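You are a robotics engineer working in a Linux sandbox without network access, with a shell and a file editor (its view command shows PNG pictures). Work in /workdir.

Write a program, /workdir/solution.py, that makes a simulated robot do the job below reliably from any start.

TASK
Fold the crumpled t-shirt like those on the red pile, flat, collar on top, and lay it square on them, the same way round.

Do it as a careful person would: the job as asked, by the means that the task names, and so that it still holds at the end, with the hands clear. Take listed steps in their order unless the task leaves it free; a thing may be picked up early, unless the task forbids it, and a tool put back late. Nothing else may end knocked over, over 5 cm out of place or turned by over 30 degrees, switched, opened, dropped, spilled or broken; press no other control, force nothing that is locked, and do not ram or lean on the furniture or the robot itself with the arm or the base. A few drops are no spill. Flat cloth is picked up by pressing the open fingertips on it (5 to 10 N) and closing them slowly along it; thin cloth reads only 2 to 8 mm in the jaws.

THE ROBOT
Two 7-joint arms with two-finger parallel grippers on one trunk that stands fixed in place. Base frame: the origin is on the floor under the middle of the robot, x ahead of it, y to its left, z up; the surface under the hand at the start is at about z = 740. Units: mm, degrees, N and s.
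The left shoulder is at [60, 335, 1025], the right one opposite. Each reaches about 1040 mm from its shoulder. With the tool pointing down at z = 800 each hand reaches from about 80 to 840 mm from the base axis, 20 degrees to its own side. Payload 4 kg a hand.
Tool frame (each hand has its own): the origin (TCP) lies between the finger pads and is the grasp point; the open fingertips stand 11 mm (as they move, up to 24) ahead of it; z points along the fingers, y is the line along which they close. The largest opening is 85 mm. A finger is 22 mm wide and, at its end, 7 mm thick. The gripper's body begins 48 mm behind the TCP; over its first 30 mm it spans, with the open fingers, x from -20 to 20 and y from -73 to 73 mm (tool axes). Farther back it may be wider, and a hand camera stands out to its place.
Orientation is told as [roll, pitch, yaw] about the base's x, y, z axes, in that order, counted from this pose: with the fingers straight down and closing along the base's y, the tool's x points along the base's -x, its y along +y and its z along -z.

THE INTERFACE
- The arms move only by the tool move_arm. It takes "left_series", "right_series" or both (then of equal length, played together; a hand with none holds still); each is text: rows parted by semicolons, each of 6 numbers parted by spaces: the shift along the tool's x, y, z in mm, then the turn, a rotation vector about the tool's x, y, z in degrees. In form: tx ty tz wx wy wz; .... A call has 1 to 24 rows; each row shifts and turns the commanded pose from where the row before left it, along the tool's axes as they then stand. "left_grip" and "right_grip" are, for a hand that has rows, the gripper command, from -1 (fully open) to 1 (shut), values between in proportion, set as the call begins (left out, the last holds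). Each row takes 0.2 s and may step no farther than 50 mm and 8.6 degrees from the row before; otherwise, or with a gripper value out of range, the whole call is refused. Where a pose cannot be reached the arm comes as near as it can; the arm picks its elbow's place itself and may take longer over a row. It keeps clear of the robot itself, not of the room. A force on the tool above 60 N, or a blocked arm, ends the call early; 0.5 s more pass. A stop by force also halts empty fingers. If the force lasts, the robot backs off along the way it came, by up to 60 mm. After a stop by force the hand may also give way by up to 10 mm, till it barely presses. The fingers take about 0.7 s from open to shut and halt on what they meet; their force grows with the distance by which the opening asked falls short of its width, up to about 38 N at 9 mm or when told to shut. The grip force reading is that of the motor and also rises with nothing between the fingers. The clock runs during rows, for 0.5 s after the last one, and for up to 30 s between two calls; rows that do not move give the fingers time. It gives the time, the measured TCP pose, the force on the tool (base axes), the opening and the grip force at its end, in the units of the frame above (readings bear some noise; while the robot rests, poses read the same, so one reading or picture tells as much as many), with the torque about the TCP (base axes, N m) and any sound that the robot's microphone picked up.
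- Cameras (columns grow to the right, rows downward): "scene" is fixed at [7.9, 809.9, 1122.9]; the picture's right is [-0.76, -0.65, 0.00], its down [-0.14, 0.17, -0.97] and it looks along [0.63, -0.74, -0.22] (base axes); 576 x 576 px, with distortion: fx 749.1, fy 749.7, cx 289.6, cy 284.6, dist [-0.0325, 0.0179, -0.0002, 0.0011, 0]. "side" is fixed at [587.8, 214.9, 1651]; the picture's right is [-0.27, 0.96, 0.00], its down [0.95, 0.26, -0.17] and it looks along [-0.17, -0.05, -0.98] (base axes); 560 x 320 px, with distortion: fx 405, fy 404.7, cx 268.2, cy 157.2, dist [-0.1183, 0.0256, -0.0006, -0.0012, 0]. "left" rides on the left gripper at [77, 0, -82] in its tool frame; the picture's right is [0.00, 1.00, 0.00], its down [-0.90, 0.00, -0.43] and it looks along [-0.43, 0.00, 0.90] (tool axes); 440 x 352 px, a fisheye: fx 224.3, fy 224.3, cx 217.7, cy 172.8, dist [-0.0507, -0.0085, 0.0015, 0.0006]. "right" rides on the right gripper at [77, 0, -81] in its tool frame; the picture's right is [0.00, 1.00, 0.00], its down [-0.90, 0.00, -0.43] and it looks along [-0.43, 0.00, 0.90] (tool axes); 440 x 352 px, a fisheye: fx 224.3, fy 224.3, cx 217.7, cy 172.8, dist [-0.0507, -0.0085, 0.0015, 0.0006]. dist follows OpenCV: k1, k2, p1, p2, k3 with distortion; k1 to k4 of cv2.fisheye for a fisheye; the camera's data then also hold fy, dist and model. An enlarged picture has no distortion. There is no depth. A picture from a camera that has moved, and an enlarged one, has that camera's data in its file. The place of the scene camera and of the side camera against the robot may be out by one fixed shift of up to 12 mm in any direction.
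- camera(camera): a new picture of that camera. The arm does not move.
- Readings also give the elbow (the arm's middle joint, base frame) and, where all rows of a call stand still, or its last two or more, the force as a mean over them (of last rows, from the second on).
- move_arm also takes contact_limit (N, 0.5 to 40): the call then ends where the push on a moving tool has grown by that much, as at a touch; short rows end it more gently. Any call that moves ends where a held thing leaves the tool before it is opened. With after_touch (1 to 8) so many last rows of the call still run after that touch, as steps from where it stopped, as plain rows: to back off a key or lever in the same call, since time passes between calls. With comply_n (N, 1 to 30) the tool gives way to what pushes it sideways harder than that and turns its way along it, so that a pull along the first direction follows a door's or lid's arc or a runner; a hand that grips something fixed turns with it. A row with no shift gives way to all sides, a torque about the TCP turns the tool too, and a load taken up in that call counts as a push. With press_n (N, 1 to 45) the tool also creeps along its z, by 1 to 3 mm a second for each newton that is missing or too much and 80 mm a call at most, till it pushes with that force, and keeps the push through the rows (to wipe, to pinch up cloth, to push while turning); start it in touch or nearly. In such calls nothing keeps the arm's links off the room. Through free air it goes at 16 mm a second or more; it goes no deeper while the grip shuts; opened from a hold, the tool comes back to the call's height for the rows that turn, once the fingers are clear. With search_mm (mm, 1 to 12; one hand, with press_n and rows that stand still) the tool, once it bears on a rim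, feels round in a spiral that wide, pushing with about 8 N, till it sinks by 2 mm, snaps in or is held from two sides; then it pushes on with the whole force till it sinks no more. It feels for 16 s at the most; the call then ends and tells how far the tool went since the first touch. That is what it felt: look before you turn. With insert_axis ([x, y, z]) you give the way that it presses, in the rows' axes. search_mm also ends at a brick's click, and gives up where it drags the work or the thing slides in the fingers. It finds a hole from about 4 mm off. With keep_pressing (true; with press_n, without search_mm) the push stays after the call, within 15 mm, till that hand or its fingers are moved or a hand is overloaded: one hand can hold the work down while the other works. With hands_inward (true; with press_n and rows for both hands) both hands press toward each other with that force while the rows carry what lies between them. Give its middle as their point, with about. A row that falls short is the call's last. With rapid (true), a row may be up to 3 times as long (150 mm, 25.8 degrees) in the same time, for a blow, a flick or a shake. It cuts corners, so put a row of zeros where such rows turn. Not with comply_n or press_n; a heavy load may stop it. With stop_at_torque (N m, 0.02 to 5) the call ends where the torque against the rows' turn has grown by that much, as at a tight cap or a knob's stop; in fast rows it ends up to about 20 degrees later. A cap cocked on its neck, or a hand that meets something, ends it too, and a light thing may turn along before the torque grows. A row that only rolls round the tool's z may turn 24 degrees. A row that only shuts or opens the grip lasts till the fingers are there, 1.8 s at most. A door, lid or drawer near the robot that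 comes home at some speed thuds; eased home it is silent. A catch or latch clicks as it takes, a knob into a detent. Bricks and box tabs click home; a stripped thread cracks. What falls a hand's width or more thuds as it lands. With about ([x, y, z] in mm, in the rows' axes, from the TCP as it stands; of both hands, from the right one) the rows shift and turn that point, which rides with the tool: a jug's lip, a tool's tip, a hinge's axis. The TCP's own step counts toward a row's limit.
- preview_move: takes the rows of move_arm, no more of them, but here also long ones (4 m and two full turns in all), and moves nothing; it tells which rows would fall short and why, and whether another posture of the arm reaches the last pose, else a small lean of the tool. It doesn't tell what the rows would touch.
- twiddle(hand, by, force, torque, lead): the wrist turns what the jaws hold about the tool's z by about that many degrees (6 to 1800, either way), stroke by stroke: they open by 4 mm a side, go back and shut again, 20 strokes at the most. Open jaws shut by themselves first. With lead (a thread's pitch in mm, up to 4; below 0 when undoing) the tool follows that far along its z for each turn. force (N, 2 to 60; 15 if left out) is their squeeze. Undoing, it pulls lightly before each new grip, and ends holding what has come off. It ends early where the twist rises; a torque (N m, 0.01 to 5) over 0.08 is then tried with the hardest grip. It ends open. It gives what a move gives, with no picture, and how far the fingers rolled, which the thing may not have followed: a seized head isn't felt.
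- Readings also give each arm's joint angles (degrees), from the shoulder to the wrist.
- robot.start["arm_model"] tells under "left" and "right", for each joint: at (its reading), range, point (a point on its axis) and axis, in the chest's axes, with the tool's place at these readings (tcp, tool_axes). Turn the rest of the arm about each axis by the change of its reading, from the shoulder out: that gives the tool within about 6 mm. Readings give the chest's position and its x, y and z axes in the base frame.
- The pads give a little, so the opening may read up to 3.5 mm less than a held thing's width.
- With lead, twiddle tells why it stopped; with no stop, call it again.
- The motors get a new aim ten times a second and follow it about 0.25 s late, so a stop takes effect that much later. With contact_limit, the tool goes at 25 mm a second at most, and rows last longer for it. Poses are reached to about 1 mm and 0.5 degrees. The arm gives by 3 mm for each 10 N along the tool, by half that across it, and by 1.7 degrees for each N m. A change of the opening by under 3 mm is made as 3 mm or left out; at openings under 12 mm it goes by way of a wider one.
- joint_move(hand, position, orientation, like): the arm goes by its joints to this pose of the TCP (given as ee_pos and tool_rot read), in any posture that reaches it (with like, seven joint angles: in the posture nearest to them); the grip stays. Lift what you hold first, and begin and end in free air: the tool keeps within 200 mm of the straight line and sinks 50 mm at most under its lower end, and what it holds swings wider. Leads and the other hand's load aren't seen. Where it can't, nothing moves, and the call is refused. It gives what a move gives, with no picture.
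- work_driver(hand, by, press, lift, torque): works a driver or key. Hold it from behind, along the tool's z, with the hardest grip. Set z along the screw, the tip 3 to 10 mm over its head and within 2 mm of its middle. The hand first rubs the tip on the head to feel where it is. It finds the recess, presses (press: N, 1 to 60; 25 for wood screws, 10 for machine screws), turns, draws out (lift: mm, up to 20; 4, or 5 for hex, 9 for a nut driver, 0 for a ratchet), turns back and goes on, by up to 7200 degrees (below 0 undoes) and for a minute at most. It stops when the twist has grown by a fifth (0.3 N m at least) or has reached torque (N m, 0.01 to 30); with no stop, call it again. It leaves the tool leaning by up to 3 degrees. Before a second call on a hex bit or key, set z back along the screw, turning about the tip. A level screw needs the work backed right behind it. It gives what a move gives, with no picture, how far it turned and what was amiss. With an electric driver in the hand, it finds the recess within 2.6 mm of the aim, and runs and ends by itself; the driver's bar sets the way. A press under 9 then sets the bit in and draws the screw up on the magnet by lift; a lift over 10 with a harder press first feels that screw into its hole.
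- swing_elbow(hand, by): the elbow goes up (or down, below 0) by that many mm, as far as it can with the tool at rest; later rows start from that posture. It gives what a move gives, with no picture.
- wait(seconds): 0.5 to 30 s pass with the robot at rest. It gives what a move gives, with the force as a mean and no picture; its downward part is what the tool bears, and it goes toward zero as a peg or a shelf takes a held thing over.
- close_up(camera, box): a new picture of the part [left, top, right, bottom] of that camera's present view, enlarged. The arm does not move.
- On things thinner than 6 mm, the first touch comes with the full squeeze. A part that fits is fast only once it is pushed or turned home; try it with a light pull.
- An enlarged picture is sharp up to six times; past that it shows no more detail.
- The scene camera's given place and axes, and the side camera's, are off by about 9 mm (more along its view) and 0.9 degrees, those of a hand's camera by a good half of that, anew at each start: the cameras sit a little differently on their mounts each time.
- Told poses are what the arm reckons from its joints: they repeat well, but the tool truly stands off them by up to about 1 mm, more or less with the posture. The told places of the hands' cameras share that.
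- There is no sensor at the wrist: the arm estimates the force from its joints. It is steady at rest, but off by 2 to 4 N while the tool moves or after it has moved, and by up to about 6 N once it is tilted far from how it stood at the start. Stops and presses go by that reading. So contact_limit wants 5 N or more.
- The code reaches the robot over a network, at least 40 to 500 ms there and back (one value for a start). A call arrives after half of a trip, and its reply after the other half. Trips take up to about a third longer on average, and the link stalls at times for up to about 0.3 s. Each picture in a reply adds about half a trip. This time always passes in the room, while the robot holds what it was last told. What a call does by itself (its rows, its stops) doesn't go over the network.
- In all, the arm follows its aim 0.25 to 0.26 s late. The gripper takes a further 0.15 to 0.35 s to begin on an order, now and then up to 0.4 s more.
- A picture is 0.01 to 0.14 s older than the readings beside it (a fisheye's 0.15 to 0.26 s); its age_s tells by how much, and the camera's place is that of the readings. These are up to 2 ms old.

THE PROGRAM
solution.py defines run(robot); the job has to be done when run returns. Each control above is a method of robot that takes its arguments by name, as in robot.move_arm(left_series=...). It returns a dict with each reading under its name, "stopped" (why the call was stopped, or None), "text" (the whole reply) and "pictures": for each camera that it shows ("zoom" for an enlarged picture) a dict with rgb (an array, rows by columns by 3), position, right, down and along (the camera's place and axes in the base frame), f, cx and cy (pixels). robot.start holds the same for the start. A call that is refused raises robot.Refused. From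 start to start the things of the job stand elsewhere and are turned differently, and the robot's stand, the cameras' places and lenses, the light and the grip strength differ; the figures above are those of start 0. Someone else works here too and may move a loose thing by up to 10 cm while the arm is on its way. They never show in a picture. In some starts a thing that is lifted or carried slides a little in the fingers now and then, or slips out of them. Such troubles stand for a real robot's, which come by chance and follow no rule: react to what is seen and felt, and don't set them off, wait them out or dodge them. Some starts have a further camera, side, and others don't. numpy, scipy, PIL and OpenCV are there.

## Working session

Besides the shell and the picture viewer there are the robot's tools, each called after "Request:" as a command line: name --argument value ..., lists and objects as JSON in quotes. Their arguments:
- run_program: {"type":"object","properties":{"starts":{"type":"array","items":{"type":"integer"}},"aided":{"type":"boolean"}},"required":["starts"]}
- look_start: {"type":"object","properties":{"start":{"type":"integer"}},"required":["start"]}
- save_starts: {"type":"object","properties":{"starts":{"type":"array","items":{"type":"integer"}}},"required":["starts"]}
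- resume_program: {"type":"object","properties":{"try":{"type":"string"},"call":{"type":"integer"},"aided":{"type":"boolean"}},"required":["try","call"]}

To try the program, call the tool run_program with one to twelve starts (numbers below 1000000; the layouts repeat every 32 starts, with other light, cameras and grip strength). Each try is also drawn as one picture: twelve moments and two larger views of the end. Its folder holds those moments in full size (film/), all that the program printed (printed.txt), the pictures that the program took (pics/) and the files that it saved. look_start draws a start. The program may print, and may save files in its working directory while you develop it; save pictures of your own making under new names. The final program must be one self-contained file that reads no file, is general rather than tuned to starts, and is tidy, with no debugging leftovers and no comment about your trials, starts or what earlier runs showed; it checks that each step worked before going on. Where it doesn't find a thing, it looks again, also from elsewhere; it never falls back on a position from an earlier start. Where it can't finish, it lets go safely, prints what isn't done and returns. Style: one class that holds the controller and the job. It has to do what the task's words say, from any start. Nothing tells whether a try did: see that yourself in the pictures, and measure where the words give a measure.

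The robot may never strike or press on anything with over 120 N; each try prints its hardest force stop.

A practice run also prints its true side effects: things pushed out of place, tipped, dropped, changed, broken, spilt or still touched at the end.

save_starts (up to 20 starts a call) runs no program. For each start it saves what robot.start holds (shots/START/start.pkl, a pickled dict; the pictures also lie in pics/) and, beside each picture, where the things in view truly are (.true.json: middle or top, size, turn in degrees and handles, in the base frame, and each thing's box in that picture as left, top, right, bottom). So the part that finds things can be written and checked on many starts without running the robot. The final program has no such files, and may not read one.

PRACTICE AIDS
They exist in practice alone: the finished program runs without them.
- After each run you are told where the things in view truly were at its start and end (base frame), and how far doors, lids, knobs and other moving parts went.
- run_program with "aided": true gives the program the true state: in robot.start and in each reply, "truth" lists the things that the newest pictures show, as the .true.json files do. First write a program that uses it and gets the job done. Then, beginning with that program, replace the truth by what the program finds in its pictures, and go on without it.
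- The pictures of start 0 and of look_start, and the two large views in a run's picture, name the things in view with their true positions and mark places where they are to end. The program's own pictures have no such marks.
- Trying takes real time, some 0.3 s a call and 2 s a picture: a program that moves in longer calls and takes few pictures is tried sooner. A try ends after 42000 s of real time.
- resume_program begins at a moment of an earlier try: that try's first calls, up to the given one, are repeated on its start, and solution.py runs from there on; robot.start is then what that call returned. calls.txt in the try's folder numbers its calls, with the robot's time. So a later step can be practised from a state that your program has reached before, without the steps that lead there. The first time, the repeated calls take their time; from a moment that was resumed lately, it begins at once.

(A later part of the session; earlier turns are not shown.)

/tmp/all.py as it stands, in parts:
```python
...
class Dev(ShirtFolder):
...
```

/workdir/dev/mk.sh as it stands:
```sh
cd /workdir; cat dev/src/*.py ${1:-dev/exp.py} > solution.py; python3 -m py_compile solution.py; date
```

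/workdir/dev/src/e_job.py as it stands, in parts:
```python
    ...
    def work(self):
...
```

```bash
cd /workdir; cat dev/src/d_job.py; cat dev/src/e_job.py; cat dev/src/y_dev.py; cat dev/exp.py
```

```text
    # Laying the shirt out. A lay ends with the hands at a frame's origin, moving along its
    # heading, with the cloth behind them.

    def crowding(self, frames, body, fringe):
        """How badly cloth lies in each frame: its body and its fringe, over an edge or the pile."""
        total = 0
        for points, margin, scale in ((body, 22, 9), (fringe, 8, 35)):
            points = place(frames[:, None], points)
            for free, weight in ((self.table_margin(points), 1), (self.pile_distance(points), 1.4)):
                total = total + (weight * np.maximum(margin - free, 0).max(-1) / scale) ** 2
        return total

    def frames_for(self, body, fringe, then):
        """The frames that have room for the cloth, and what each costs, the next steps included."""
        (near, right), (_, left) = self.edges
        frames = np.stack(np.meshgrid(np.arange(near + 24, 900, 20), np.arange(max(right, -700), min(left, 700), 15),
                                      np.arange(-180, 180, 10)), -1).reshape(-1, 3)
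        frames = frames[self.table_margin(place(frames[:, None], body[::3])).min(-1) > -10]
        cost = self.crowding(frames, np.vstack([body, (body[::2] + body.mean(0)) / 2, body.mean(0)]), fringe)
        frames, cost = frames[cost < cost.min() + 40], cost[cost < cost.min() + 40]
        return frames, cost + then(frames)

    def plan_lay(self, pinches, span, hang, room, give, flips=(False, True), check=lambda frame: 0):
        """Chooses where to lay the cloth, and with which hands; returns the frame and the plan.

        pinches holds one pinch or two, the latter with the cloth on the left of the line from
        the second to the first. room holds the frames that come into question and their costs;
        check gives a closer estimate of what the next steps cost.
        """
        frames, cost = room
        stations = np.array([(0, hang + 30, hang + 12), (0, 100, 55), (0, 12, 5), (0, 0, 70)], float)
        options = []
        for order, flip in itertools.product(itertools.permutations(pinches[0], len(pinches)), flips):
            across = np.array([1, -1]) * (-span if flip else span) / 2
            tips = {hand: raised(frames, stations + [x, 0, 0]) for hand, x in zip(order, across)}
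            grasp = {hand: pinch[hand] for hand, pinch in zip(order, pinches)}
            turn = np.zeros(len(frames))
            if len(order) == 2:
                turn = (wrap(heading(tips["left"][:, 0] - tips["right"][:, 0]) - 90)
                        - wrap(heading(grasp["left"] - grasp["right"]) - 90))
            start = effort({hand: np.array([[*grasp[hand][:2], 0]]) for hand in order}, {hand: grasp[hand][2] for hand in order})
            total = cost + effort(tips)[:, :3].sum(-1) + 2 * start + (turn / 60) ** 2 + flip
            for _ in range(6):
                k = total.argmin()
                options.append((total[k], cost[k], frames[k], (grasp, {hand: tips[hand][k] for hand in order}, turn[k])))
                alike = (length(frames[:, :2] - frames[k, :2]) < 70) & (np.abs(wrap(frames[:, 2] - frames[k, 2])) < 15)
                total = np.where(alike, np.inf, total)
        plans = []
        for _, own, frame, way in sorted(options, key=lambda option: option[0])[:8]:
            plan, total, left = self.best_plan(self.lay_tracks(*way), give)
            later = check(frame) if left <= MOST_STRAIN else 0
            plans.append((left > MOST_STRAIN, own + total / 2 + 4 * left ** 2 + 4 * later ** 2, frame, plan))
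            if max(left, later) < 1.3:
                break
        impossible, _, frame, plan = min(plans, key=lambda entry: entry[:2])
        if impossible:
            raise Trouble("the arms can't lay the shirt out")
        return frame, plan

    def lay_tracks(self, grasp, tips, turn):
        """The hands' poses from these pinches through these places, turning by so many degrees."""
        start = np.mean(list(grasp.values()), 0)[:2]
        inward = self.shirt_place - start
        inward *= min(1, 55 / max(length(inward), 1))
        centre = 0.6 * (start + inward) + 0.4 * np.mean(list(tips.values()), 0)[0, :2]
        tracks = {}
        for hand, stations in tips.items():
            spot, yaw = grasp[hand][:2], grasp[hand][2]
            midway = centre + length(spot - start) * unit(heading(spot - start) + 0.6 * turn)
            track = [(*spot, 90, yaw), (*spot, -0.5, yaw), (*(spot + inward - 0.04 * (spot - start)), 110, yaw),
                     (*midway, 0.9 * stations[0, 2], yaw + 0.6 * turn), *[(*s, yaw + turn) for s in stations]]
            tracks[hand] = np.c_[track, np.zeros((len(track), 2))] + [0, 0, TABLE, 0, 0, 0]
        return tracks

    def pinchable(self, shirt):
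        """The part of the shirt's mask where fingers have the table under them and room."""
        return shirt & (self.table_margin(VIEW_POINTS) > 8) & (self.pile_distance(VIEW_POINTS) > 22)

    def plan_strip(self, pinch):
        def then(frames):
            return 2 * shared_effort(frames, [(0, 20, 150), (0, 420, 150)]).min(0)

        body = resample(mirrored([(20, -10), (70, 200), (70, 430)]), 70)
        room = self.frames_for(body, mirrored([(110, 330), (50, 490)]), then)
        return self.plan_lay([pinch], 0, 490, room, LOOSE_GIVE, flips=(False,))

    def draw_out(self, shirt, tip):
        """Hangs the shirt from one tip and lays it as a strip, whose far end is one of its corners."""
        frame, plan = self.plan_strip(find_pinch(self.pinchable(shirt), tip))
        self.carry(plan, 32, 49, 32)
        self.shirt_place = place(frame, (0, 230))
        return place(frame, [(1, 0), (-1, 0)])

    def spread(self, shirt, tips):
        """Hangs the shirt from two tips, pulls it just taut between them and lays it out."""
        def then(frames):
            return 2 * shared_effort(frames, mirrored([(130, 310, 0)]), 0).min(0) + (frames[:, 2] / 45) ** 2

        pinches = [find_pinch(self.pinchable(shirt), tip) for tip in tips]
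        if within(np.r_[tips[0], heading(tips[0] - tips[1]) - 90], self.shirt_place)[1] < 0:
            pinches.reverse()
        body = resample(mirrored([(235, -5), (160, 60), (150, 335)]), 70)
        room = self.frames_for(body, mirrored([(255, 0), (200, 150)]), then)
        frame, plan = self.plan_lay(pinches, 460, 345, room, LOOSE_GIVE)
        self.pinch(plan, 32)
        span = min(0.95 * length(plan["left"][1, :2] - plan["right"][1, :2]), 460)
        self.move(self.spanned(plan, span, slice(2, 5)), step=49)
        if span < 450:
            self.move({hand: poses[4:5] for hand, poses in plan.items()}, contact_limit=6)
            span = length(self.pose("left")[:2] - self.pose("right")[:2]) - 20
        self.lay_down(self.spanned(plan, span, slice(4, None)), 49, 32)
        self.shirt_place = place(frame, (0, 140))
        return place(frame, mirrored([(span / 2, 12)]))

    def spanned(self, plan, span, part):
        """A part of a plan with the hands no farther apart than this."""
        tracks = {hand: poses[part].copy() for hand, poses in plan.items()}
        apart = tracks["left"][:, :2] - tracks["right"][:, :2]
        for hand, poses in tracks.items():
            poses[:, :2] -= SIDE[hand] * apart / 2 * np.maximum(1 - span / length(apart), 0)[:, None]
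        return self.eased(tracks, LOOSE_GIVE[part])[0]

    def fold_effort(self, frames):
        """How hard a shirt that lies flat in each of these frames is to fold and put on the pile."""
        total = shared_effort(frames, mirrored([(60, 225, 0)]), 90).min(0)
        for side in (1, -1):
            total += (shared_effort(frames, [(side * 100, down, 0) for down in (44, 410)], 0)
                      + shared_effort(frames, [(-side * 70, down, 180) for down in (44, 410)]) / 2).min(0)
        return total + (wrap(frames[:, 2] - self.pile[2]) / 50) ** 2

    def lay_by_hem(self, shirt, hem):
        """Hangs the shirt from its hem and lays it flat, the same side up, where it can be folded."""
        def collar(frames):
            return np.append(place(frames, (0, SHIRT_LENGTH)), frames[..., 2:] + 180, -1)

        def check(frame):
            plans = [self.plan_tuck(collar(frame), side, 90, 175) for side in (1, -1)] + [self.plan_half(collar(frame))]
            return max(left for _, left in plans)

        up = heading(hem[0] - hem[1]) - 90
        pinches = [find_pinch(self.pinchable(shirt), corner, [up]) for corner in hem[::-1]]
        body = resample(tucked(OUTLINE, 156, -156), 60) * [1, -1] + [0, SHIRT_LENGTH]
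        sleeves = mirrored(HALF_OUTLINE[5:8]) * [1, -1] + [0, SHIRT_LENGTH]
        span = max(length(pinches[0]["left"][:2] - pinches[1]["left"][:2]) - 4, 235)
        room = self.frames_for(body, sleeves, lambda frames: self.fold_effort(collar(frames)))
        frame, plan = self.plan_lay(pinches, span, SHIRT_LENGTH, room, NEAT_GIVE, (False,), check)
        self.carry(plan, 32, 47, 30)
        self.shirt_place = place(frame, (0, SHIRT_LENGTH / 2))
        return place(frame, mirrored([(span / 2, 12)]))

    def turn_over(self, shirt, frame):
        """Hangs the flat shirt from one side and lays it with its other face up."""
        edge, choices = contour(self.pinchable(shirt)), []
        for side in (1, -1):
            ends = (np.array([SLEEVE_TIP, HALF_OUTLINE[-1]]) * [side, 1])[::-side]
            tips = edge[length(edge[:, None] - place(frame, ends)).argmin(0)]
            cost = shared_effort(frame[None], np.c_[ends, [100, 100]]).min() + length(tips - place(frame, ends)).sum() / 40
            choices.append((cost, tips))
        pinches = [find_pinch(self.pinchable(shirt), tip) for tip in min(choices, key=lambda choice: choice[0])[1]]
        first, second = (pinch["left"][:2] for pinch in pinches)
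        held, span = np.r_[(first + second) / 2, heading(first - second) - 90], length(first - second) - 12

        def laid(points):
            return within(held, place(frame, points)) * [-1, 1] + [0, 12]

        def then(frames):
            left, right = np.swapaxes(raised(frames, np.c_[laid([(-130, 415), (130, 415)]), [0, 0]]), 0, 1)
            up = heading(left - right) - 90
            return 2 * effort({"left": left, "right": right}, dict.fromkeys(HANDS, up)) + (wrap(up) / 50) ** 2

        room = self.frames_for(laid(resample(tucked(OUTLINE, 150, -150), 60)), laid(mirrored(HALF_OUTLINE[6:8])), then)
        goal, plan = self.plan_lay(pinches, span, 420, room, LOOSE_GIVE, flips=(True,))
        self.carry(plan, 32, 49, 32)
        self.shirt_place = place(goal, laid((0, SHIRT_LENGTH / 2)))
        return place(goal, mirrored([(span / 2, 12)]))

    def fitted(self, shirt, frame, lines):
        """The shirt's frame and fold lines, and the errors of its body's and its sleeves' outline."""
        def visible(points):
            return (self.table_margin(points) > 6) & (self.pile_distance(points) > 35)

        frame, lines, points, errors = fit_outline(shirt, frame, lines, visible)
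        sleeve = np.abs(points[:, 0]) > HALF_BODY + 8
        return frame, lines, np.abs(errors[~sleeve]), np.abs(errors[sleeve])

    def open_out(self):
        """Works on the shirt till it lies flat with its print up; returns its frame."""
        held, hem_lays, spreads = None, 0, 0
        for _ in range(22):
            shirt, white = self.see_shirt()
            hem, whole = find_hem(shirt), False
            if hem:
                up = heading(hem[0] - hem[1]) - 90
                frame, _, body, sleeves = self.fitted(shirt, np.r_[np.mean(hem, 0) + SHIRT_LENGTH * unit(up), up], {})
                whole = np.percentile(body, 70) < 14
                self.note(f"hem {whole} {frame} body {np.percentile(body, [50, 70, 90, 100])} sleeves {np.percentile(np.r_[sleeves, 0], [50, 80, 100])} print {area(white)}")
            self.note(f"area {area(shirt)} hem_lays {hem_lays} spreads {spreads}")
            try:
                if whole and area(white) < 400:
                    held, hem_lays = self.turn_over(shirt, frame), 0
                elif whole and hem_lays and np.percentile(body, 90) < 5 + 3 * hem_lays:
                    return frame
                elif hem and hem_lays < (4 if whole else 2):
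                    held, hem_lays = self.lay_by_hem(shirt, hem), hem_lays + 1
                elif held is None or spreads >= 4:
                    held, hem_lays, spreads = self.draw_out(shirt, self.sharpest_tip(shirt)), 0, 0
                else:
                    held, hem_lays, spreads = self.spread(shirt, self.far_tips(shirt, held)), 0, spreads + 1
            except Trouble as trouble:
                self.note(f"trouble {trouble}")
                held = self.let_go() or (held if held is not None and hem else None)
        raise Trouble("the shirt couldn't be laid flat")

    def note(self, text):
        pass

    def sharpest_tip(self, shirt):
        edge = contour(self.pinchable(shirt))
        tips = np.c_[edge, np.full(len(edge), 100)]
        reach = np.minimum(*(effort({hand: tips}) for hand in HANDS))
        score = corners(edge)[1] + 0.4 * length(edge - middle(shirt)) - 8 * reach - 100 * (self.pile_distance(edge) < 35)
        return edge[score.argmax()]

    def far_tips(self, shirt, held):
        """The tip that hung lowest from the line last held, and the tip farthest from that."""
        edge = contour(self.pinchable(shirt))
        depth = length(edge[:, None] - np.linspace(*held, 12)).min(-1)
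        sharp = 0.25 * corners(edge)[1]
        first = edge[(depth + sharp).argmax()]
        return first, edge[(length(edge - first) + sharp).argmax()]

    def let_go(self):
        """Frees both hands, laying down what they hold. Returns the line held, if cloth was laid."""
        holding = [hand for hand in HANDS if self.holds(hand)]
        hand = max(holding, key=lambda hand: -length(self.shirt_place - SHOULDER[hand][:2]), default=None)
        loose = [other for other in HANDS if other != hand]
        self.grip(loose, 45)
        self.move({other: [self.pose(other) + [0, 0, 60, 0, 0, 0]] for other in loose
                   if self.pose(other)[2] < TABLE + 120} or {loose[0]: [self.pose(loose[0])]})
        if hand is None:
            return None
        self.travel({hand: self.pose(hand) + [0, 0, 40, 0, 0, 0]})
        frame, plan = self.plan_strip({hand: np.r_[self.shirt_place, self.pose(hand)[3]]})
        self.lay_down({hand: plan[hand][3:]}, 49, 32)
        self.shirt_place = place(frame, (0, 230))
        return tuple(place(frame, [(1, 0), (-1, 0)]))

    # Folding

    def plan_tuck(self, frame, side, line, height):
        """A plan to lift the shirt along a line and lay it back so that the side beyond ends up under."""
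        path = [(0, 90, 0), (0, -0.5, 0), (-0.8 * height, height, 0), (-0.95 * height, height - 5, 0),
                (-65, 55, 20), (-15, 20, 30), (20, 6, 30), (10, 70, 15)]
        tracks = [[(*place(frame, (side * (line + out), down)), TABLE + up, frame[2], 0, -side * roll)
                   for out, up, roll in path] for down in (44, SHIRT_LENGTH - 17)]
        give = np.array([(20, 40, 10), (15, 40, 0)] + [(15, 40, 30)] * 2 + [(15, 40, 20)] * 3 + [(30, 40, 40)], float)
        return self.shared_plan(tracks, give)

    def fold_sides(self, frame):
        """Tucks both sides under; returns the frame in the middle of the strip that is left."""
        lines, half = {}, self.pile_size[0] / 2
        first = min((1, -1), key=lambda side: length(place(frame, (side * 150, 200)) - self.pile_middle))
        for side, height in ((first, 185), (-first, 160)):
            line = half - 2 - 0.4 * (lines.get(first, half) - half)
            self.fold(*self.plan_tuck(frame, side, line, height), 30)
            shirt, white = self.see_shirt()
            frame, lines, body, _ = self.fitted(shirt, np.r_[place(frame, (side * 15, 0)), frame[2]], {**lines, side: line + 4})
            self.note(f"tuck {frame} {lines} body {np.percentile(body, [50, 70, 90, 100])} print {area(white)} {within(frame, middle(white))}")
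            if np.percentile(body, 90) > 11 or abs(lines[side] - half) > 20 or area(white) < 400:
                raise Trouble("a side didn't fold under neatly")
        return np.r_[place(frame, ((lines[1] - lines[-1]) / 2, 0)), frame[2]]

    def plan_half(self, frame):
        """A plan to pick the strip up across its middle, which halves it, and lay it on the pile."""
        fold, top = self.pile_size[1] + 8, self.pile_top + 6
        goal = np.r_[self.pile[:2], frame[2] + wrap(self.pile[2] - frame[2])]
        path = [(frame, fold, TABLE + 90, 0), (frame, fold, TABLE - 1, 0), (frame, fold - 110, TABLE + 170, 0),
                (frame, fold - 150, top + 255, 0), (goal, -45, top + 250, 0), (goal, -45, top + 205, 0),
                (goal, fold - 80, top + 50, 20), (goal, fold - 14, top + 6, 35), (goal, fold + 10, top + 60, 25)]
        tracks = [[(*place(at, (side * 58, down)), z, at[2] + 90, 0, -lean) for at, down, z, lean in path]
                  for side in (1, -1)]
        give = np.array([(20, 30, 10), (12, 30, 5), (15, 20, 30)] + [(15, 25, 40)] * 3
                        + [(12, 20, 25), (10, 15, 20), (30, 40, 40)], float)
        return self.shared_plan(tracks, give)

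    def fold(self, plan, left, opening):
        if left > MOST_STRAIN:
            raise Trouble("the arms can't reach the fold")
        self.carry(plan, opening, 35, 24)

    def work(self):
        self.survey()
        for _ in range(3):
            try:
                frame = self.fold_sides(self.open_out())
                self.measure_pile()
                self.fold(*self.plan_half(frame), 50)
                break
            except Trouble as trouble:
                self.note(f"trouble {trouble}")
                self.let_go()
        self.look(self.pile_middle, 190)


import time,os,re,builtins,pickle,traceback
np.set_printoptions(suppress=True,precision=1,linewidth=200)
def log(*a):
    with open('log.txt','a') as f: builtins.print(*a,file=f)
class Dev(ShirtFolder):
    def __init__(s,robot):
        super().__init__(robot); s.t0=time.time(); s.n=0; s.calls=0; s.marks=[]; s.view=None
        m=re.search(r'start(\d+)',os.getcwd()); s.id=int(m.group(1)) if m else -1
    def note(s,text): log('  *',text)
    def call(s,control,**kw):
        r=super().call(control,**kw); s.calls+=1; l=s.state
        if control in('camera','close_up'): return r
        st=[f.name for f in traceback.extract_stack()[:-1] if f.filename==traceback.extract_stack()[-1].filename and f.name not in('run','work','move','carry','<genexpr>')]
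        n=max([v.count(';')+1 for k,v in kw.items() if k.endswith('series')]+[0])
        log(f"[{time.time()-s.t0:5.0f}] #{s.calls} t={l['t']:.1f} {'>'.join(st[-3:])} {n}r {(l['stopped'] or '')[:90]}",*[f"{h[0].upper()}{s.pose(h).round().astype(int).tolist()} F{l[h+'_ft_force']} w{l[h+'_width']}" for h in HANDS if h+'_series' in kw or kw.get('hand')==h])
        for ln in r['text'].split('\n'):
            if not re.match(r'(t:|left_|right_|chest|left joints|right joints|stop)',ln): log('      !',ln[:200])
        return r
    def truth(s):
        t=s.state.get('truth')
        if t is None: return None
        if isinstance(t,dict): t=t['things']
        for x in t:
            if 'lies_open' in x: log('   truth',{k:v for k,v in x.items() if k not in('name','box','corners')}); return x
    def see_shirt(s):
        shirt,white=super().see_shirt(); s.truth(); s.n+=1; s.view=top_view(s.last[1],743); s.c=middle(shirt); s.save()
        pickle.dump({k:v for k,v in vars(s).items() if k in('mounts','edges','pile','pile_size','pile_top','shirt_place','calls')}|{'pic':s.last[1]},open(f's{s.n:02d}.pkl','wb'))
        log(f'  * SEE {s.n} at call {s.calls}'); return shirt,white
    def save(s):
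        c=to_cells(s.c).astype(int)+200
        cv2.imwrite(f'c{s.n:02d}.png',np.pad(s.view,((200,200),(200,200),(0,0)))[c[0]-160:c[0]+160,c[1]-160:c[1]+160,::-1])
    def pinch(s,plan,opening):
        if s.view is not None:
            for h,p in plan.items():
                a,b=(tuple(int(v) for v in to_cells(p[1][:2]+k*opening/2*unit(p[1][3]+90))[::-1]) for k in(1,-1))
                cv2.line(s.view,a,b,(0,255,0) if h=='left' else (0,160,255),2)
            op=[f.name for f in traceback.extract_stack() if f.name in('draw_out','spread','lay_by_hem','turn_over','fold')]
            c=to_cells(s.c).astype(int); cv2.putText(s.view,op[-1] if op else '',(int(c[1])-155,int(c[0])+152),0,0.5,(0,0,255)); s.save()
        super().pinch(plan,opening)
    def best_plan(s,tracks,give):
        r=super().best_plan(tracks,give); log(f'      plan {list(tracks)} {r[1]:.1f} {r[2]:.1f}'); return r
    def look(s,*a,**k):
        s.last=super().look(*a,**k); return s.last
def guarded(f):
    def run(robot):
        try: f(robot)
        except Exception: log(traceback.format_exc())
    return run
@guarded
def run(robot):
    b=Dev(robot); out={}
    for h in HANDS: b.home(h)
    b.call('wait',seconds=0.5)
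    out['survey']={h:b.picture(h) for h in HANDS}
    fits=[f for f in (find_pile(top_view(p,778)) for p in out['survey'].values()) if f]
    fr,sz,e=min(fits,key=lambda f:f[2]); c=place(fr,(0,sz[1]/2)); log('pile',c,fr,sz,e)
    V={h:top_view(p,740) for h,p in out['survey'].items()}
    b.edges[:,1]=[find_edge(V[h],c,1,SIDE[h],(c[0]-100,c[0]+200)) for h in HANDS[::-1]]; log(b.edges)
    S=[]; out['views']=[]
    for h in HANDS:
        for turn in(-70,0,70):
            w,z=b.look(c,170,h,turn); v=top_view(z,778); white=cloth_and_print(v)[1]&filled(c+90*unit(np.arange(0,360,20)))
            S.append((h,b.axes(h),z['position'],np.r_[middle(white),778])); log(h,turn,S[-1][3],white.sum()); out['views'].append((h,b.axes(h),z))
    m,p,e=mount_errors(S); log(m,p,e); b.mounts=m
    out['last']=b.look(c,170)[1]; fr,sz,e=find_pile(top_view(out['last'],p[2])); log('pile',place(fr,(0,sz[1]/2)),fr,sz,e)
    pickle.dump(out,open('survey.pkl','wb'))
```

```bash
cd /workdir; cp dev/exp.py dev/exp015.py; cat > dev/exp.py <<'E'
@guarded
def run(robot):
    Dev(robot).work()
E
sh dev/mk.sh; nproc; free -g; ls runs | tail -5; cat dev/lib.py; cat dev/mont.py; cat dev/lg.py; cat dev/show.sh
```

```text
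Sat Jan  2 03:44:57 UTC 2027
2
               total        used        free      shared  buff/cache   available
Mem:               3           0           3           0           0           3
Swap:              0           0           0
015_start24
015_start25
015_start26
015_start27
015_start29
import sys,glob,json,pickle,time
sys.path.insert(0,'/workdir/dev')
from mont import mont,G
open('/tmp/all.py','w').write(''.join(open(f).read() for f in sorted(glob.glob('/workdir/dev/src/*.py')))); exec(compile(open('/tmp/all.py').read(),'/tmp/all.py','exec'))
def pic(f):
    p=json.load(open(f[:-4]+'.json')); p['rgb']=cv2.imread(f)[:,:,::-1].copy(); return p
def crop(v,c,h=160):
    c=to_cells(c).astype(int)+300
    return np.ascontiguousarray(np.pad(v,((300,300),(300,300),(0,0)))[c[0]-h:c[0]+h,c[1]-h:c[1]+h])
def draw(v,pts,col=(0,255,0),closed=True):
    cv2.polylines(v,[np.round(to_cells(pts)[:,::-1]*8).astype(np.int32)],closed,col,1,cv2.LINE_AA,3)
def dot(v,p,col=(0,255,0),r=3): cv2.circle(v,tuple(int(x) for x in to_cells(p)[::-1]),r,col,-1)
import sys,glob,cv2,numpy as np,re
def mont(files,cols,out='dev/v.png',crop=None,scale=1,labels=None):
    T=[]
    for i,f in enumerate(files):
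        im=cv2.imread(f) if isinstance(f,str) else f
        if crop: im=im[crop[0]:crop[1],crop[2]:crop[3]]
        if scale!=1: im=cv2.resize(im,None,fx=scale,fy=scale,interpolation=cv2.INTER_AREA if scale<1 else cv2.INTER_CUBIC)
        im=np.ascontiguousarray(im)
        lab=labels[i] if labels else (re.sub(r'runs/|start|pics/|\.png|\.jpg','',f) if isinstance(f,str) else '')
        cv2.putText(im,lab,(3,13),0,0.45,(0,0,0),3); cv2.putText(im,lab,(3,13),0,0.45,(0,255,255),1); T.append(im)
    h=max(t.shape[0] for t in T); w=max(t.shape[1] for t in T)
    T=[np.pad(t,((0,h-t.shape[0]),(0,w-t.shape[1]),(0,0))) for t in T]
    while len(T)%cols: T.append(T[0]*0)
    cv2.imwrite(out,np.vstack([np.hstack(T[i:i+cols]) for i in range(0,len(T),cols)]))
def nat(s): return [int(x) if x.isdigit() else x for x in re.split(r'(\d+)',s)]
def G(p): return sorted(glob.glob(p),key=nat)
if __name__=='__main__':
    a=sys.argv
    mont(G(a[1]),int(a[2]),scale=float(a[3]) if len(a)>3 else 1,crop=[int(v) for v in a[4].split(',')] if len(a)>4 else None)
import re,sys,glob
for d in sorted(glob.glob(sys.argv[1])):
    out=[]
    for ln in open(d+'/log.txt'):
        m=re.match(r'\[ *([\d.]+)\] #(\d+) t=([\d.]+) (.*?) stop=(.*?) l:\[(.*?)\].*?F\[(.*?)\] w([\d.-]+).* r:\[(.*?)\].*?F\[(.*?)\] w([\d.-]+)',ln)
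        if m and re.match(sys.argv[2],m[4]): out.append(f"{m[4].split()[0]}:{float(m[8]):.1f}/{float(m[11]):.1f}"+(f"(z{m[6].split(',')[2]}/{m[9].split(',')[2]})" if m[4].startswith('shut') else '')+(f"(F{m[7].split(',')[1]})" if m[4].startswith('rest') else ''))
        if ln.startswith('D '): out.append('D%.0f'%float(ln[2:]))
    print(d[-8:],' '.join(out).replace('/ ','/').replace('z ','z'))
cd /workdir; d=$(ls -d runs/* | tail -1); date; echo $d; grep -v '^       \[' $d/log.txt| cut -c1-230
python3 - <<P
import sys,glob; sys.path.insert(0,'dev')
from mont import *
fs=G('$d/pics/*.png'); n=${1:-6}
mont(fs[-n:],${2:-3})
P
```

Request:
run_program --starts '[0,1,2,3,4,5,6,7,8,9,10,11]' --aided true

```text
start 0: the program ran to its end; ended at 256 s after 100 calls; force stops 0; side effects: promo shirt is still touched; picture: runs/016_start0/film.png
truly, at the start (base frame, mm): red kids t-shirt middle [618.0, 325.0, 766.0], its own corners (two of the hem, then the upper outer ends) [[637.0, 324.0, 741.0], [586.0, 369.0, 741.0], [555.0, 396.0, 745.0], [703.0, 276.0, 741.0]], the middle of its top edge [582.0, 435.0, 741.0], 24% lying open; folded kids t-shirt middle [595.0, -15.0, 771.0], turned -96.0 degrees; folded kids t-shirt middle [605.0, -18.0, 750.0], turned -98.0 degrees
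truly, at the end (base frame, mm): red kids t-shirt middle [781.0, -155.0, 934.0], its own corners (two of the hem, then the upper outer ends) [[743.0, -152.0, 1163.0], [708.0, -166.0, 937.0], [736.0, -220.0, 741.0], [839.0, -100.0, 866.0]], the middle of its top edge [728.0, -138.0, 773.0], 11% lying open

start 1: the program ran to its end; ended at 75 s after 45 calls; force stops 0; side effects: promo shirt is still touched; picture: runs/016_start1/film.png
truly, at the start (base frame, mm): red kids t-shirt middle [451.0, -53.0, 766.0], its own corners (two of the hem, then the upper outer ends) [[467.0, -63.0, 741.0], [445.0, 0.0, 741.0], [430.0, 40.0, 745.0], [502.0, -138.0, 741.0]], the middle of its top edge [472.0, 60.0, 741.0], 24% lying open; folded kids t-shirt middle [396.0, -361.0, 771.0], turned -109.0 degrees; folded kids t-shirt middle [406.0, -359.0, 750.0], turned -112.0 degrees
truly, at the end (base frame, mm): red kids t-shirt middle [369.0, 80.0, 791.0], its own corners (two of the hem, then the upper outer ends) [[452.0, 201.0, 742.0], [397.0, 164.0, 748.0], [303.0, 48.0, 752.0], [353.0, 172.0, 759.0]], the middle of its top edge [367.0, 57.0, 911.0], 18% lying open; folded kids t-shirt middle [396.0, -361.0, 771.0], turned -109.0 degrees; folded kids t-shirt middle [406.0, -359.0, 750.0], turned -112.0 degrees

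start 2: the program ran to its end; ended at 90 s after 46 calls; force stops 0; side effects: promo shirt is still touched; picture: runs/016_start2/film.png
truly, at the start (base frame, mm): red kids t-shirt middle [605.0, 61.0, 766.0], its own corners (two of the hem, then the upper outer ends) [[621.0, 49.0, 741.0], [604.0, 114.0, 741.0], [593.0, 155.0, 745.0], [648.0, -28.0, 741.0]], the middle of its top edge [637.0, 171.0, 741.0], 24% lying open; folded kids t-shirt middle [640.0, -241.0, 771.0], turned -60.0 degrees; folded kids t-shirt middle [646.0, -236.0, 750.0], turned -63.0 degrees
truly, at the end (base frame, mm): red kids t-shirt middle [475.0, 165.0, 765.0], its own corners (two of the hem, then the upper outer ends) [[408.0, 309.0, 747.0], [391.0, 299.0, 756.0], [403.0, 112.0, 750.0], [548.0, 207.0, 741.0]], the middle of its top edge [549.0, 67.0, 842.0], 32% lying open; folded kids t-shirt middle [640.0, -241.0, 771.0], turned -60.0 degrees; folded kids t-shirt middle [646.0, -236.0, 750.0], turned -63.0 degrees

start 3: the program ran to its end; ended at 1073 s after 638 calls; force stops 3, the hardest at 88 N; side effects: promo pile tipped; promo pile was pushed out of place; promo pile was pushed out of place; promo pile is still touched; promo shirt is still touched; picture: runs/016_start3/film.png
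truly, at the start (base frame, mm): red kids t-shirt middle [489.0, 324.0, 766.0], its own corners (two of the hem, then the upper outer ends) [[508.0, 320.0, 741.0], [466.0, 372.0, 741.0], [439.0, 405.0, 745.0], [565.0, 261.0, 741.0]], the middle of its top edge [473.0, 438.0, 741.0], 24% lying open; folded kids t-shirt middle [428.0, -31.0, 771.0], turned -85.0 degrees; folded kids t-shirt middle [440.0, -24.0, 750.0], turned -88.0 degrees
truly, at the end (base frame, mm): red kids t-shirt middle [467.0, 37.0, 759.0], its own corners (two of the hem, then the upper outer ends) [[484.0, 9.0, 743.0], [493.0, -197.0, 761.0], [445.0, 39.0, 741.0], [439.0, 276.0, 743.0]], the middle of its top edge [470.0, 132.0, 742.0], 44% lying open; folded kids t-shirt middle [484.0, -130.0, 750.0], turned 3.0 degrees; folded kids t-shirt middle [275.0, -203.0, 750.0], turned -154.0 degrees

start 4: the program ran to its end; ended at 87 s after 46 calls; force stops 0; side effects: promo shirt is still touched; picture: runs/016_start4/film.png
truly, at the start (base frame, mm): red kids t-shirt middle [492.0, 9.0, 766.0], its own corners (two of the hem, then the upper outer ends) [[507.0, -4.0, 741.0], [494.0, 62.0, 741.0], [486.0, 103.0, 745.0], [530.0, -83.0, 741.0]], the middle of its top edge [531.0, 117.0, 741.0], 24% lying open; folded kids t-shirt middle [530.0, -348.0, 771.0], turned -123.0 degrees; folded kids t-shirt middle [538.0, -346.0, 750.0], turned -125.0 degrees
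truly, at the end (base frame, mm): red kids t-shirt middle [455.0, 177.0, 765.0], its own corners (two of the hem, then the upper outer ends) [[407.0, 357.0, 750.0], [410.0, 360.0, 769.0], [395.0, 152.0, 747.0], [523.0, 188.0, 741.0]], the middle of its top edge [483.0, 47.0, 872.0], 31% lying open; folded kids t-shirt middle [530.0, -348.0, 771.0], turned -123.0 degrees; folded kids t-shirt middle [538.0, -346.0, 750.0], turned -125.0 degrees

start 5: the program ran to its end; ended at 114 s after 64 calls; force stops 0; side effects: none; picture: runs/016_start5/film.png
truly, at the start (base frame, mm): red kids t-shirt middle [516.0, 113.0, 766.0], its own corners (two of the hem, then the upper outer ends) [[534.0, 110.0, 741.0], [491.0, 161.0, 741.0], [464.0, 193.0, 745.0], [593.0, 52.0, 741.0]], the middle of its top edge [496.0, 227.0, 741.0], 24% lying open; folded kids t-shirt middle [599.0, -186.0, 771.0], turned -93.0 degrees; folded kids t-shirt middle [609.0, -186.0, 750.0], turned -96.0 degrees
truly, at the end (base frame, mm): red kids t-shirt middle [602.0, 132.0, 750.0], its own corners (two of the hem, then the upper outer ends) [[514.0, 314.0, 742.0], [585.0, 329.0, 744.0], [512.0, 55.0, 748.0], [577.0, 150.0, 754.0]], the middle of its top edge [680.0, -47.0, 746.0], 57% lying open; folded kids t-shirt middle [599.0, -186.0, 771.0], turned -93.0 degrees

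start 6: the program ran to its end; ended at 1565 s after 347 calls; force stops 0; side effects: none; picture: runs/016_start6/film.png
truly, at the start (base frame, mm): red kids t-shirt middle [619.0, 192.0, 766.0], its own corners (two of the hem, then the upper outer ends) [[635.0, 182.0, 741.0], [613.0, 245.0, 741.0], [598.0, 285.0, 745.0], [670.0, 107.0, 741.0]], the middle of its top edge [641.0, 305.0, 741.0], 24% lying open; folded kids t-shirt middle [650.0, -76.0, 771.0], turned -122.0 degrees; folded kids t-shirt middle [658.0, -73.0, 750.0], turned -124.0 degrees
truly, at the end (base frame, mm): red kids t-shirt middle [561.0, 267.0, 744.0], its own corners (two of the hem, then the upper outer ends) [[463.0, 21.0, 742.0], [698.0, 103.0, 751.0], [612.0, 415.0, 750.0], [323.0, 323.0, 743.0]], the middle of its top edge [542.0, 460.0, 742.0], 86% lying open; folded kids t-shirt middle [650.0, -76.0, 771.0], turned -122.0 degrees

start 7: the program ran to its end; ended at 225 s after 89 calls; force stops 0; side effects: promo shirt is still touched; picture: runs/016_start7/film.png
truly, at the start (base frame, mm): red kids t-shirt middle [610.0, 398.0, 766.0], its own corners (two of the hem, then the upper outer ends) [[627.0, 390.0, 741.0], [598.0, 451.0, 741.0], [580.0, 489.0, 745.0], [669.0, 319.0, 741.0]], the middle of its top edge [620.0, 513.0, 741.0], 24% lying open; folded kids t-shirt middle [617.0, 122.0, 771.0], turned -111.0 degrees; folded kids t-shirt middle [627.0, 125.0, 750.0], turned -114.0 degrees
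truly, at the end (base frame, mm): red kids t-shirt middle [806.0, -36.0, 922.0], its own corners (two of the hem, then the upper outer ends) [[750.0, -90.0, 911.0], [781.0, -48.0, 1172.0], [757.0, -14.0, 850.0], [744.0, -43.0, 747.0]], the middle of its top edge [849.0, 36.0, 772.0], 14% lying open

start 8: the program ran to its end; ended at 82 s after 46 calls; force stops 0; side effects: promo shirt is still touched; picture: runs/016_start8/film.png
truly, at the start (base frame, mm): red kids t-shirt middle [578.0, 24.0, 766.0], its own corners (two of the hem, then the upper outer ends) [[596.0, 18.0, 741.0], [559.0, 74.0, 741.0], [536.0, 109.0, 745.0], [648.0, -47.0, 741.0]], the middle of its top edge [572.0, 138.0, 741.0], 24% lying open; folded kids t-shirt middle [520.0, -338.0, 771.0], turned -112.0 degrees; folded kids t-shirt middle [529.0, -334.0, 750.0], turned -115.0 degrees
truly, at the end (base frame, mm): red kids t-shirt middle [454.0, 122.0, 769.0], its own corners (two of the hem, then the upper outer ends) [[459.0, 307.0, 742.0], [397.0, 247.0, 744.0], [491.0, 18.0, 741.0], [497.0, 210.0, 781.0]], the middle of its top edge [434.0, 19.0, 835.0], 27% lying open; folded kids t-shirt middle [520.0, -338.0, 771.0], turned -112.0 degrees; folded kids t-shirt middle [529.0, -334.0, 750.0], turned -115.0 degrees

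start 9: the program ran to its end; ended at 256 s after 108 calls; force stops 0; side effects: none; picture: runs/016_start9/film.png
truly, at the start (base frame, mm): red kids t-shirt middle [473.0, 390.0, 766.0], its own corners (two of the hem, then the upper outer ends) [[492.0, 390.0, 741.0], [441.0, 433.0, 741.0], [409.0, 460.0, 745.0], [560.0, 342.0, 741.0]], the middle of its top edge [435.0, 499.0, 741.0], 24% lying open; folded kids t-shirt middle [400.0, 86.0, 771.0], turned -117.0 degrees; folded kids t-shirt middle [409.0, 90.0, 750.0], turned -120.0 degrees
truly, at the end (base frame, mm): red kids t-shirt middle [664.0, -160.0, 746.0], its own corners (two of the hem, then the upper outer ends) [[510.0, 34.0, 742.0], [442.0, -186.0, 765.0], [664.0, -368.0, 744.0], [789.0, -29.0, 741.0]], the middle of its top edge [828.0, -241.0, 742.0], 86% lying open; folded kids t-shirt middle [408.0, 89.0, 771.0], turned -120.0 degrees; folded kids t-shirt middle [408.0, 90.0, 750.0], turned -120.0 degrees

start 10: the program ran to its end; ended at 953 s after 436 calls; force stops 1, the hardest at 377 N; side effects: promo pile tipped; promo pile on the floor; promo pile was pushed out of place; promo pile was pushed out of place; picture: runs/016_start10/film.png
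truly, at the start (base frame, mm): red kids t-shirt middle [586.0, 334.0, 766.0], its own corners (two of the hem, then the upper outer ends) [[605.0, 330.0, 741.0], [563.0, 382.0, 741.0], [537.0, 415.0, 745.0], [661.0, 270.0, 741.0]], the middle of its top edge [571.0, 448.0, 741.0], 24% lying open; folded kids t-shirt middle [487.0, 22.0, 771.0], turned -95.0 degrees; folded kids t-shirt middle [497.0, 20.0, 750.0], turned -98.0 degrees
truly, at the end (base frame, mm): red kids t-shirt middle [526.0, -297.0, 750.0], its own corners (two of the hem, then the upper outer ends) [[572.0, -280.0, 742.0], [275.0, -292.0, 745.0], [434.0, -92.0, 746.0], [685.0, -471.0, 754.0]], the middle of its top edge [528.0, -322.0, 764.0], 49% lying open

start 11: the program ran to its end; ended at 84 s after 46 calls; force stops 0; side effects: promo shirt is still touched; picture: runs/016_start11/film.png
truly, at the start (base frame, mm): red kids t-shirt middle [455.0, -17.0, 766.0], its own corners (two of the hem, then the upper outer ends) [[472.0, -24.0, 741.0], [440.0, 34.0, 741.0], [419.0, 71.0, 745.0], [519.0, -93.0, 741.0]], the middle of its top edge [458.0, 98.0, 741.0], 24% lying open; folded kids t-shirt middle [544.0, -444.0, 771.0], turned -68.0 degrees; folded kids t-shirt middle [552.0, -436.0, 750.0], turned -70.0 degrees
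truly, at the end (base frame, mm): red kids t-shirt middle [416.0, 120.0, 775.0], its own corners (two of the hem, then the upper outer ends) [[434.0, 300.0, 743.0], [427.0, 248.0, 742.0], [356.0, 121.0, 772.0], [476.0, 150.0, 778.0]], the middle of its top edge [423.0, 39.0, 921.0], 34% lying open; folded kids t-shirt middle [544.0, -444.0, 771.0], turned -68.0 degrees; folded kids t-shirt middle [552.0, -436.0, 750.0], turned -70.0 degrees
```

```bash
cd /workdir; for s in 0 1 2 3 4 5 6 7 8 9 10 11; do echo "== $s"; grep -E '^\s+\* (trouble)|Error|Trouble' runs/016_start$s/log.txt | cut -c1-220 | head -14; done
```

```text
== 0
  * trouble the right hand fell short
  * trouble the left hand fell short
    raise Trouble(f"the {hand} hand fell short")
<run_path>.Trouble: the right hand fell short
    raise Trouble(f"the {hand} hand fell short")
<run_path>.Trouble: the left hand fell short
    raise Trouble(f"the {hand} hand fell short")
<run_path>.Trouble: the left hand fell short
== 1
  * trouble the left hand fell short
  * trouble the left hand fell short
    raise Trouble(f"the {hand} hand fell short")
<run_path>.Trouble: the left hand fell short
    raise Trouble(f"the {hand} hand fell short")
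<run_path>.Trouble: the left hand fell short
    raise Trouble(f"the {hand} hand fell short")
<run_path>.Trouble: the left hand fell short
== 2
  * trouble the left hand fell short
  * trouble the left hand fell short
    raise Trouble(f"the {hand} hand fell short")
<run_path>.Trouble: the left hand fell short
    raise Trouble(f"the {hand} hand fell short")
<run_path>.Trouble: the left hand fell short
    raise Trouble(f"the {hand} hand fell short")
<run_path>.Trouble: the left hand fell short
== 3
  * trouble the arm stopped in row 13 (right hand): the force on the tool passed its limit at 88 N (the readings are from after the stop); the commanded pose is now the measured one
  * trouble a pinch missed the cloth
  * trouble a pinch missed the cloth
  * trouble a pinch missed the cloth
  * trouble a pinch missed the cloth
  * trouble a pinch missed the cloth
  * trouble the arm stopped in row 2 (left hand): the force on the tool passed its limit at 60 N (the readings are from after the stop); the commanded pose is now the measured one
  * trouble the arm stopped in row 2 (left hand): the force on the tool passed its limit at 60 N (the readings are from after the stop); the commanded pose is now the measured one
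  * trouble a pinch missed the cloth
  * trouble a pinch missed the cloth
  * trouble a pinch missed the cloth
  * trouble a pinch missed the cloth
  * trouble a pinch missed the cloth
  * trouble a pinch missed the cloth
== 4
  * trouble the left hand fell short
  * trouble the left hand fell short
    raise Trouble(f"the {hand} hand fell short")
<run_path>.Trouble: the left hand fell short
    raise Trouble(f"the {hand} hand fell short")
<run_path>.Trouble: the left hand fell short
    raise Trouble(f"the {hand} hand fell short")
<run_path>.Trouble: the left hand fell short
== 5
  * trouble the right hand fell short
  * trouble the right hand fell short
  * trouble the right hand fell short
== 6
  * trouble the arm stopped in row 4 (left hand): the held thing left the tool; the commanded pose is now the measured one
  * trouble the left hand fell short
  * trouble the right hand fell short
  * trouble the left hand fell short
  * trouble the left hand fell short
  * trouble the left hand fell short
  * trouble the left hand fell short
  * trouble the left hand fell short
  * trouble the left hand fell short
  * trouble the left hand fell short
  * trouble the left hand fell short
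  * trouble the left hand fell short
  * trouble the left hand fell short
  * trouble the left hand fell short
== 7
  * trouble the right hand fell short
  * trouble the left hand fell short
    raise Trouble(f"the {hand} hand fell short")
<run_path>.Trouble: the right hand fell short
    raise Trouble(f"the {hand} hand fell short")
<run_path>.Trouble: the left hand fell short
    raise Trouble(f"the {hand} hand fell short")
<run_path>.Trouble: the left hand fell short
== 8
  * trouble the left hand fell short
  * trouble the left hand fell short
    raise Trouble(f"the {hand} hand fell short")
<run_path>.Trouble: the left hand fell short
    raise Trouble(f"the {hand} hand fell short")
<run_path>.Trouble: the left hand fell short
    raise Trouble(f"the {hand} hand fell short")
<run_path>.Trouble: the left hand fell short
== 9
  * trouble the left hand fell short
  * trouble the left hand fell short
    raise Trouble(f"the {hand} hand fell short")
<run_path>.Trouble: the left hand fell short
    raise Trouble(f"the {hand} hand fell short")
<run_path>.Trouble: the left hand fell short
    raise Trouble(f"the {hand} hand fell short")
<run_path>.Trouble: the left hand fell short
== 10
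  * trouble the shirt wasn't found on the table
  * trouble the arm stopped in row 13 (right hand): the force on the tool passed its limit at 377 N (the readings are from after the stop); the commanded pose is now the measured one
  * trouble the arms can't reach the fold
  * trouble the arm stopped in row 2 (left hand): the held thing left the tool; the commanded pose is now the measured one
  * trouble the right hand fell short
  * trouble the right hand fell short
== 11
  * trouble the left hand fell short
  * trouble the left hand fell short
    raise Trouble(f"the {hand} hand fell short")
<run_path>.Trouble: the left hand fell short
    raise Trouble(f"the {hand} hand fell short")
<run_path>.Trouble: the left hand fell short
    raise Trouble(f"the {hand} hand fell short")
<run_path>.Trouble: the left hand fell short
```

```bash
cd /workdir; cut -c1-220 runs/016_start1/log.txt | tail -50
```

```text
    self.lay_down({hand: poses[2:] for hand, poses in plan.items()}, step, release)
    ~~~~~~~~~~~~~^^^^^^^^^^^^^^^^^^^^^^^^^^^^^^^^^^^^^^^^^^^^^^^^^^^^^^^^^^^^^^^^^^
  File "solution.py", line 653, in lay_down
    self.move({hand: poses[:-1] for hand, poses in tracks.items()}, step=step)
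    ~~~~~~~~~^^^^^^^^^^^^^^^^^^^^^^^^^^^^^^^^^^^^^^^^^^^^^^^^^^^^^^^^^^^^^^^^^
  File "solution.py", line 569, in move
    raise Trouble(f"the {hand} hand fell short")
<run_path>.Trouble: the left hand fell short

During handling of the above exception, another exception occurred:

Traceback (most recent call last):
  File "solution.py", line 1074, in work
    frame = self.fold_sides(self.open_out())
                            ~~~~~~~~~~~~~^^
  File "solution.py", line 990, in open_out
    held = self.let_go() or (held if held is not None and hem else None)
           ~~~~~~~~~~~^^
  File "solution.py", line 1023, in let_go
    self.lay_down({hand: plan[hand][3:]}, 49, 32)
    ~~~~~~~~~~~~~^^^^^^^^^^^^^^^^^^^^^^^^^^^^^^^^
  File "solution.py", line 653, in lay_down
    self.move({hand: poses[:-1] for hand, poses in tracks.items()}, step=step)
    ~~~~~~~~~^^^^^^^^^^^^^^^^^^^^^^^^^^^^^^^^^^^^^^^^^^^^^^^^^^^^^^^^^^^^^^^^^
  File "solution.py", line 569, in move
    raise Trouble(f"the {hand} hand fell short")
<run_path>.Trouble: the left hand fell short

During handling of the above exception, another exception occurred:

Traceback (most recent call last):
  File "solution.py", line 1129, in run
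    try: f(robot)
         ~^^^^^^^
  File "solution.py", line 1134, in run
    Dev(robot).work()
    ~~~~~~~~~~~~~~~^^
  File "solution.py", line 1080, in work
    self.let_go()
    ~~~~~~~~~~~^^
  File "solution.py", line 1023, in let_go
    self.lay_down({hand: plan[hand][3:]}, 49, 32)
    ~~~~~~~~~~~~~^^^^^^^^^^^^^^^^^^^^^^^^^^^^^^^^
  File "solution.py", line 653, in lay_down
    self.move({hand: poses[:-1] for hand, poses in tracks.items()}, step=step)
    ~~~~~~~~~^^^^^^^^^^^^^^^^^^^^^^^^^^^^^^^^^^^^^^^^^^^^^^^^^^^^^^^^^^^^^^^^^
  File "solution.py", line 569, in move
    raise Trouble(f"the {hand} hand fell short")
<run_path>.Trouble: the left hand fell short
```

```bash
cd /workdir; grep -v '^      plan' runs/016_start1/log.txt | cut -c1-260 | sed -n 14,50p; tail -8 runs/016_start1/calls.txt | cut -c1-600
```

```text
  * SEE 1 at call 32
  * area 34028.0 hem_lays 0 spreads 0
[   46] #33 t=46.7 pinch>pinch>travel 9r  L[454, 61, 833, -120, 0, 0] F[0.8, -1.4, -1.0] w32.0 R[379, -620, 1069, -30, 0, 0] F[-0.7, 1.8, -0.4] w32.0
[   73] #34 t=48.4 draw_out>pinch>pinch 2r  L[454, 63, 761, -120, -1, 0] F[2.2, -0.4, -0.3] w32.0
[  108] #35 t=49.8 pinch>pinch>touch_down 3r  L[453, 62, 743, -120, -1, 0] F[0.7, -0.6, 8.9] w32.0
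[  282] #36 t=55.4 pinch>pinch>grip 1r  L[452, 61, 744, -120, -1, 0] F[0.5, 0.7, 9.4] w5.2
[  316] #37 t=56.8 open_out>draw_out>lay_down 24r  L[452, 43, 780, -120, -1, 0] F[0.7, -1.8, -1.0] w2.5
      ! left hand out of reach, approached as far as the arm can: row 2 (row 2: joint 1 at its end (1 is at the shoulder); short by 34.0 mm and 0.0 degrees)
  * trouble the left hand fell short
[  337] #38 t=58.0 open_out>let_go>grip 1r  R[379, -620, 1069, -30, 0, 0] F[-0.4, 1.6, -0.6] w45.2
[  351] #39 t=58.7 open_out>let_go 1r  R[379, -620, 1069, -30, 0, 0] F[-0.3, 1.7, -0.5] w45.2
[  369] #40 t=59.6 open_out>let_go>travel 1r  L[452, 42, 820, -120, -1, 1] F[0.9, -0.6, -0.7] w2.5 R[381, -620, 1070, -30, 0, 0] F[-0.6, 1.4, -1.3] w45.2
[  516] #41 t=66.7 open_out>let_go>lay_down 24r  L[356, 34, 915, -119, -2, 5] F[0.3, 0.0, -0.4] w2.5
      ! left hand out of reach, approached as far as the arm can: row 23 (row 23: joint 1 at its end (1 is at the shoulder); short by 22.0 mm and 0.0 degrees)
  * trouble the left hand fell short
[  530] #42 t=67.4 let_go>grip 1r  R[381, -620, 1070, -30, 0, 0] F[-0.6, 0.9, -0.7] w45.2
[  547] #43 t=68.2 let_go 1r  R[381, -620, 1070, -30, 0, 0] F[-0.7, 0.8, -0.7] w45.2
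[  566] #44 t=69.0 let_go>travel 1r  L[356, 34, 955, -119, -2, 5] F[1.2, -1.0, -1.4] w2.5 R[380, -620, 1070, -30, 0, 0] F[-1.1, 0.2, -0.1] w45.2
[  672] #45 t=75.0 let_go>lay_down 24r  L[358, 35, 915, -119, -2, 5] F[1.0, 0.7, -0.5] w2.5
      ! left hand out of reach, approached as far as the arm can: row 21 (row 21: joint 1 at its end (1 is at the shoulder); short by 23.0 mm and 0.0 degrees)
Traceback (most recent call last):
  File "solution.py", line 985, in open_out
    held, hem_lays, spreads = self.draw_out(shirt, self.sharpest_tip(shirt)), 0, 0
                              ~~~~~~~~~~~~~^^^^^^^^^^^^^^^^^^^^^^^^^^^^^^^^^
  File "solution.py", line 869, in draw_out
    self.carry(plan, 32, 49, 32)
    ~~~~~~~~~~^^^^^^^^^^^^^^^^^^
  File "solution.py", line 659, in carry
    self.lay_down({hand: poses[2:] for hand, poses in plan.items()}, step, release)
    ~~~~~~~~~~~~~^^^^^^^^^^^^^^^^^^^^^^^^^^^^^^^^^^^^^^^^^^^^^^^^^^^^^^^^^^^^^^^^^^
  File "solution.py", line 653, in lay_down
    self.move({hand: poses[:-1] for hand, poses in tracks.items()}, step=step)
    ~~~~~~~~~^^^^^^^^^^^^^^^^^^^^^^^^^^^^^^^^^^^^^^^^^^^^^^^^^^^^^^^^^^^^^^^^^
  File "solution.py", line 569, in move
    raise Trouble(f"the {hand} hand fell short")
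<run_path>.Trouble: the left hand fell short

38 58.0 s move_arm
39 58.7 s move_arm
40 59.6 s move_arm
41 66.7 s move_arm
42 67.4 s move_arm
43 68.2 s move_arm
44 69.0 s move_arm
45 75.0 s move_arm
```

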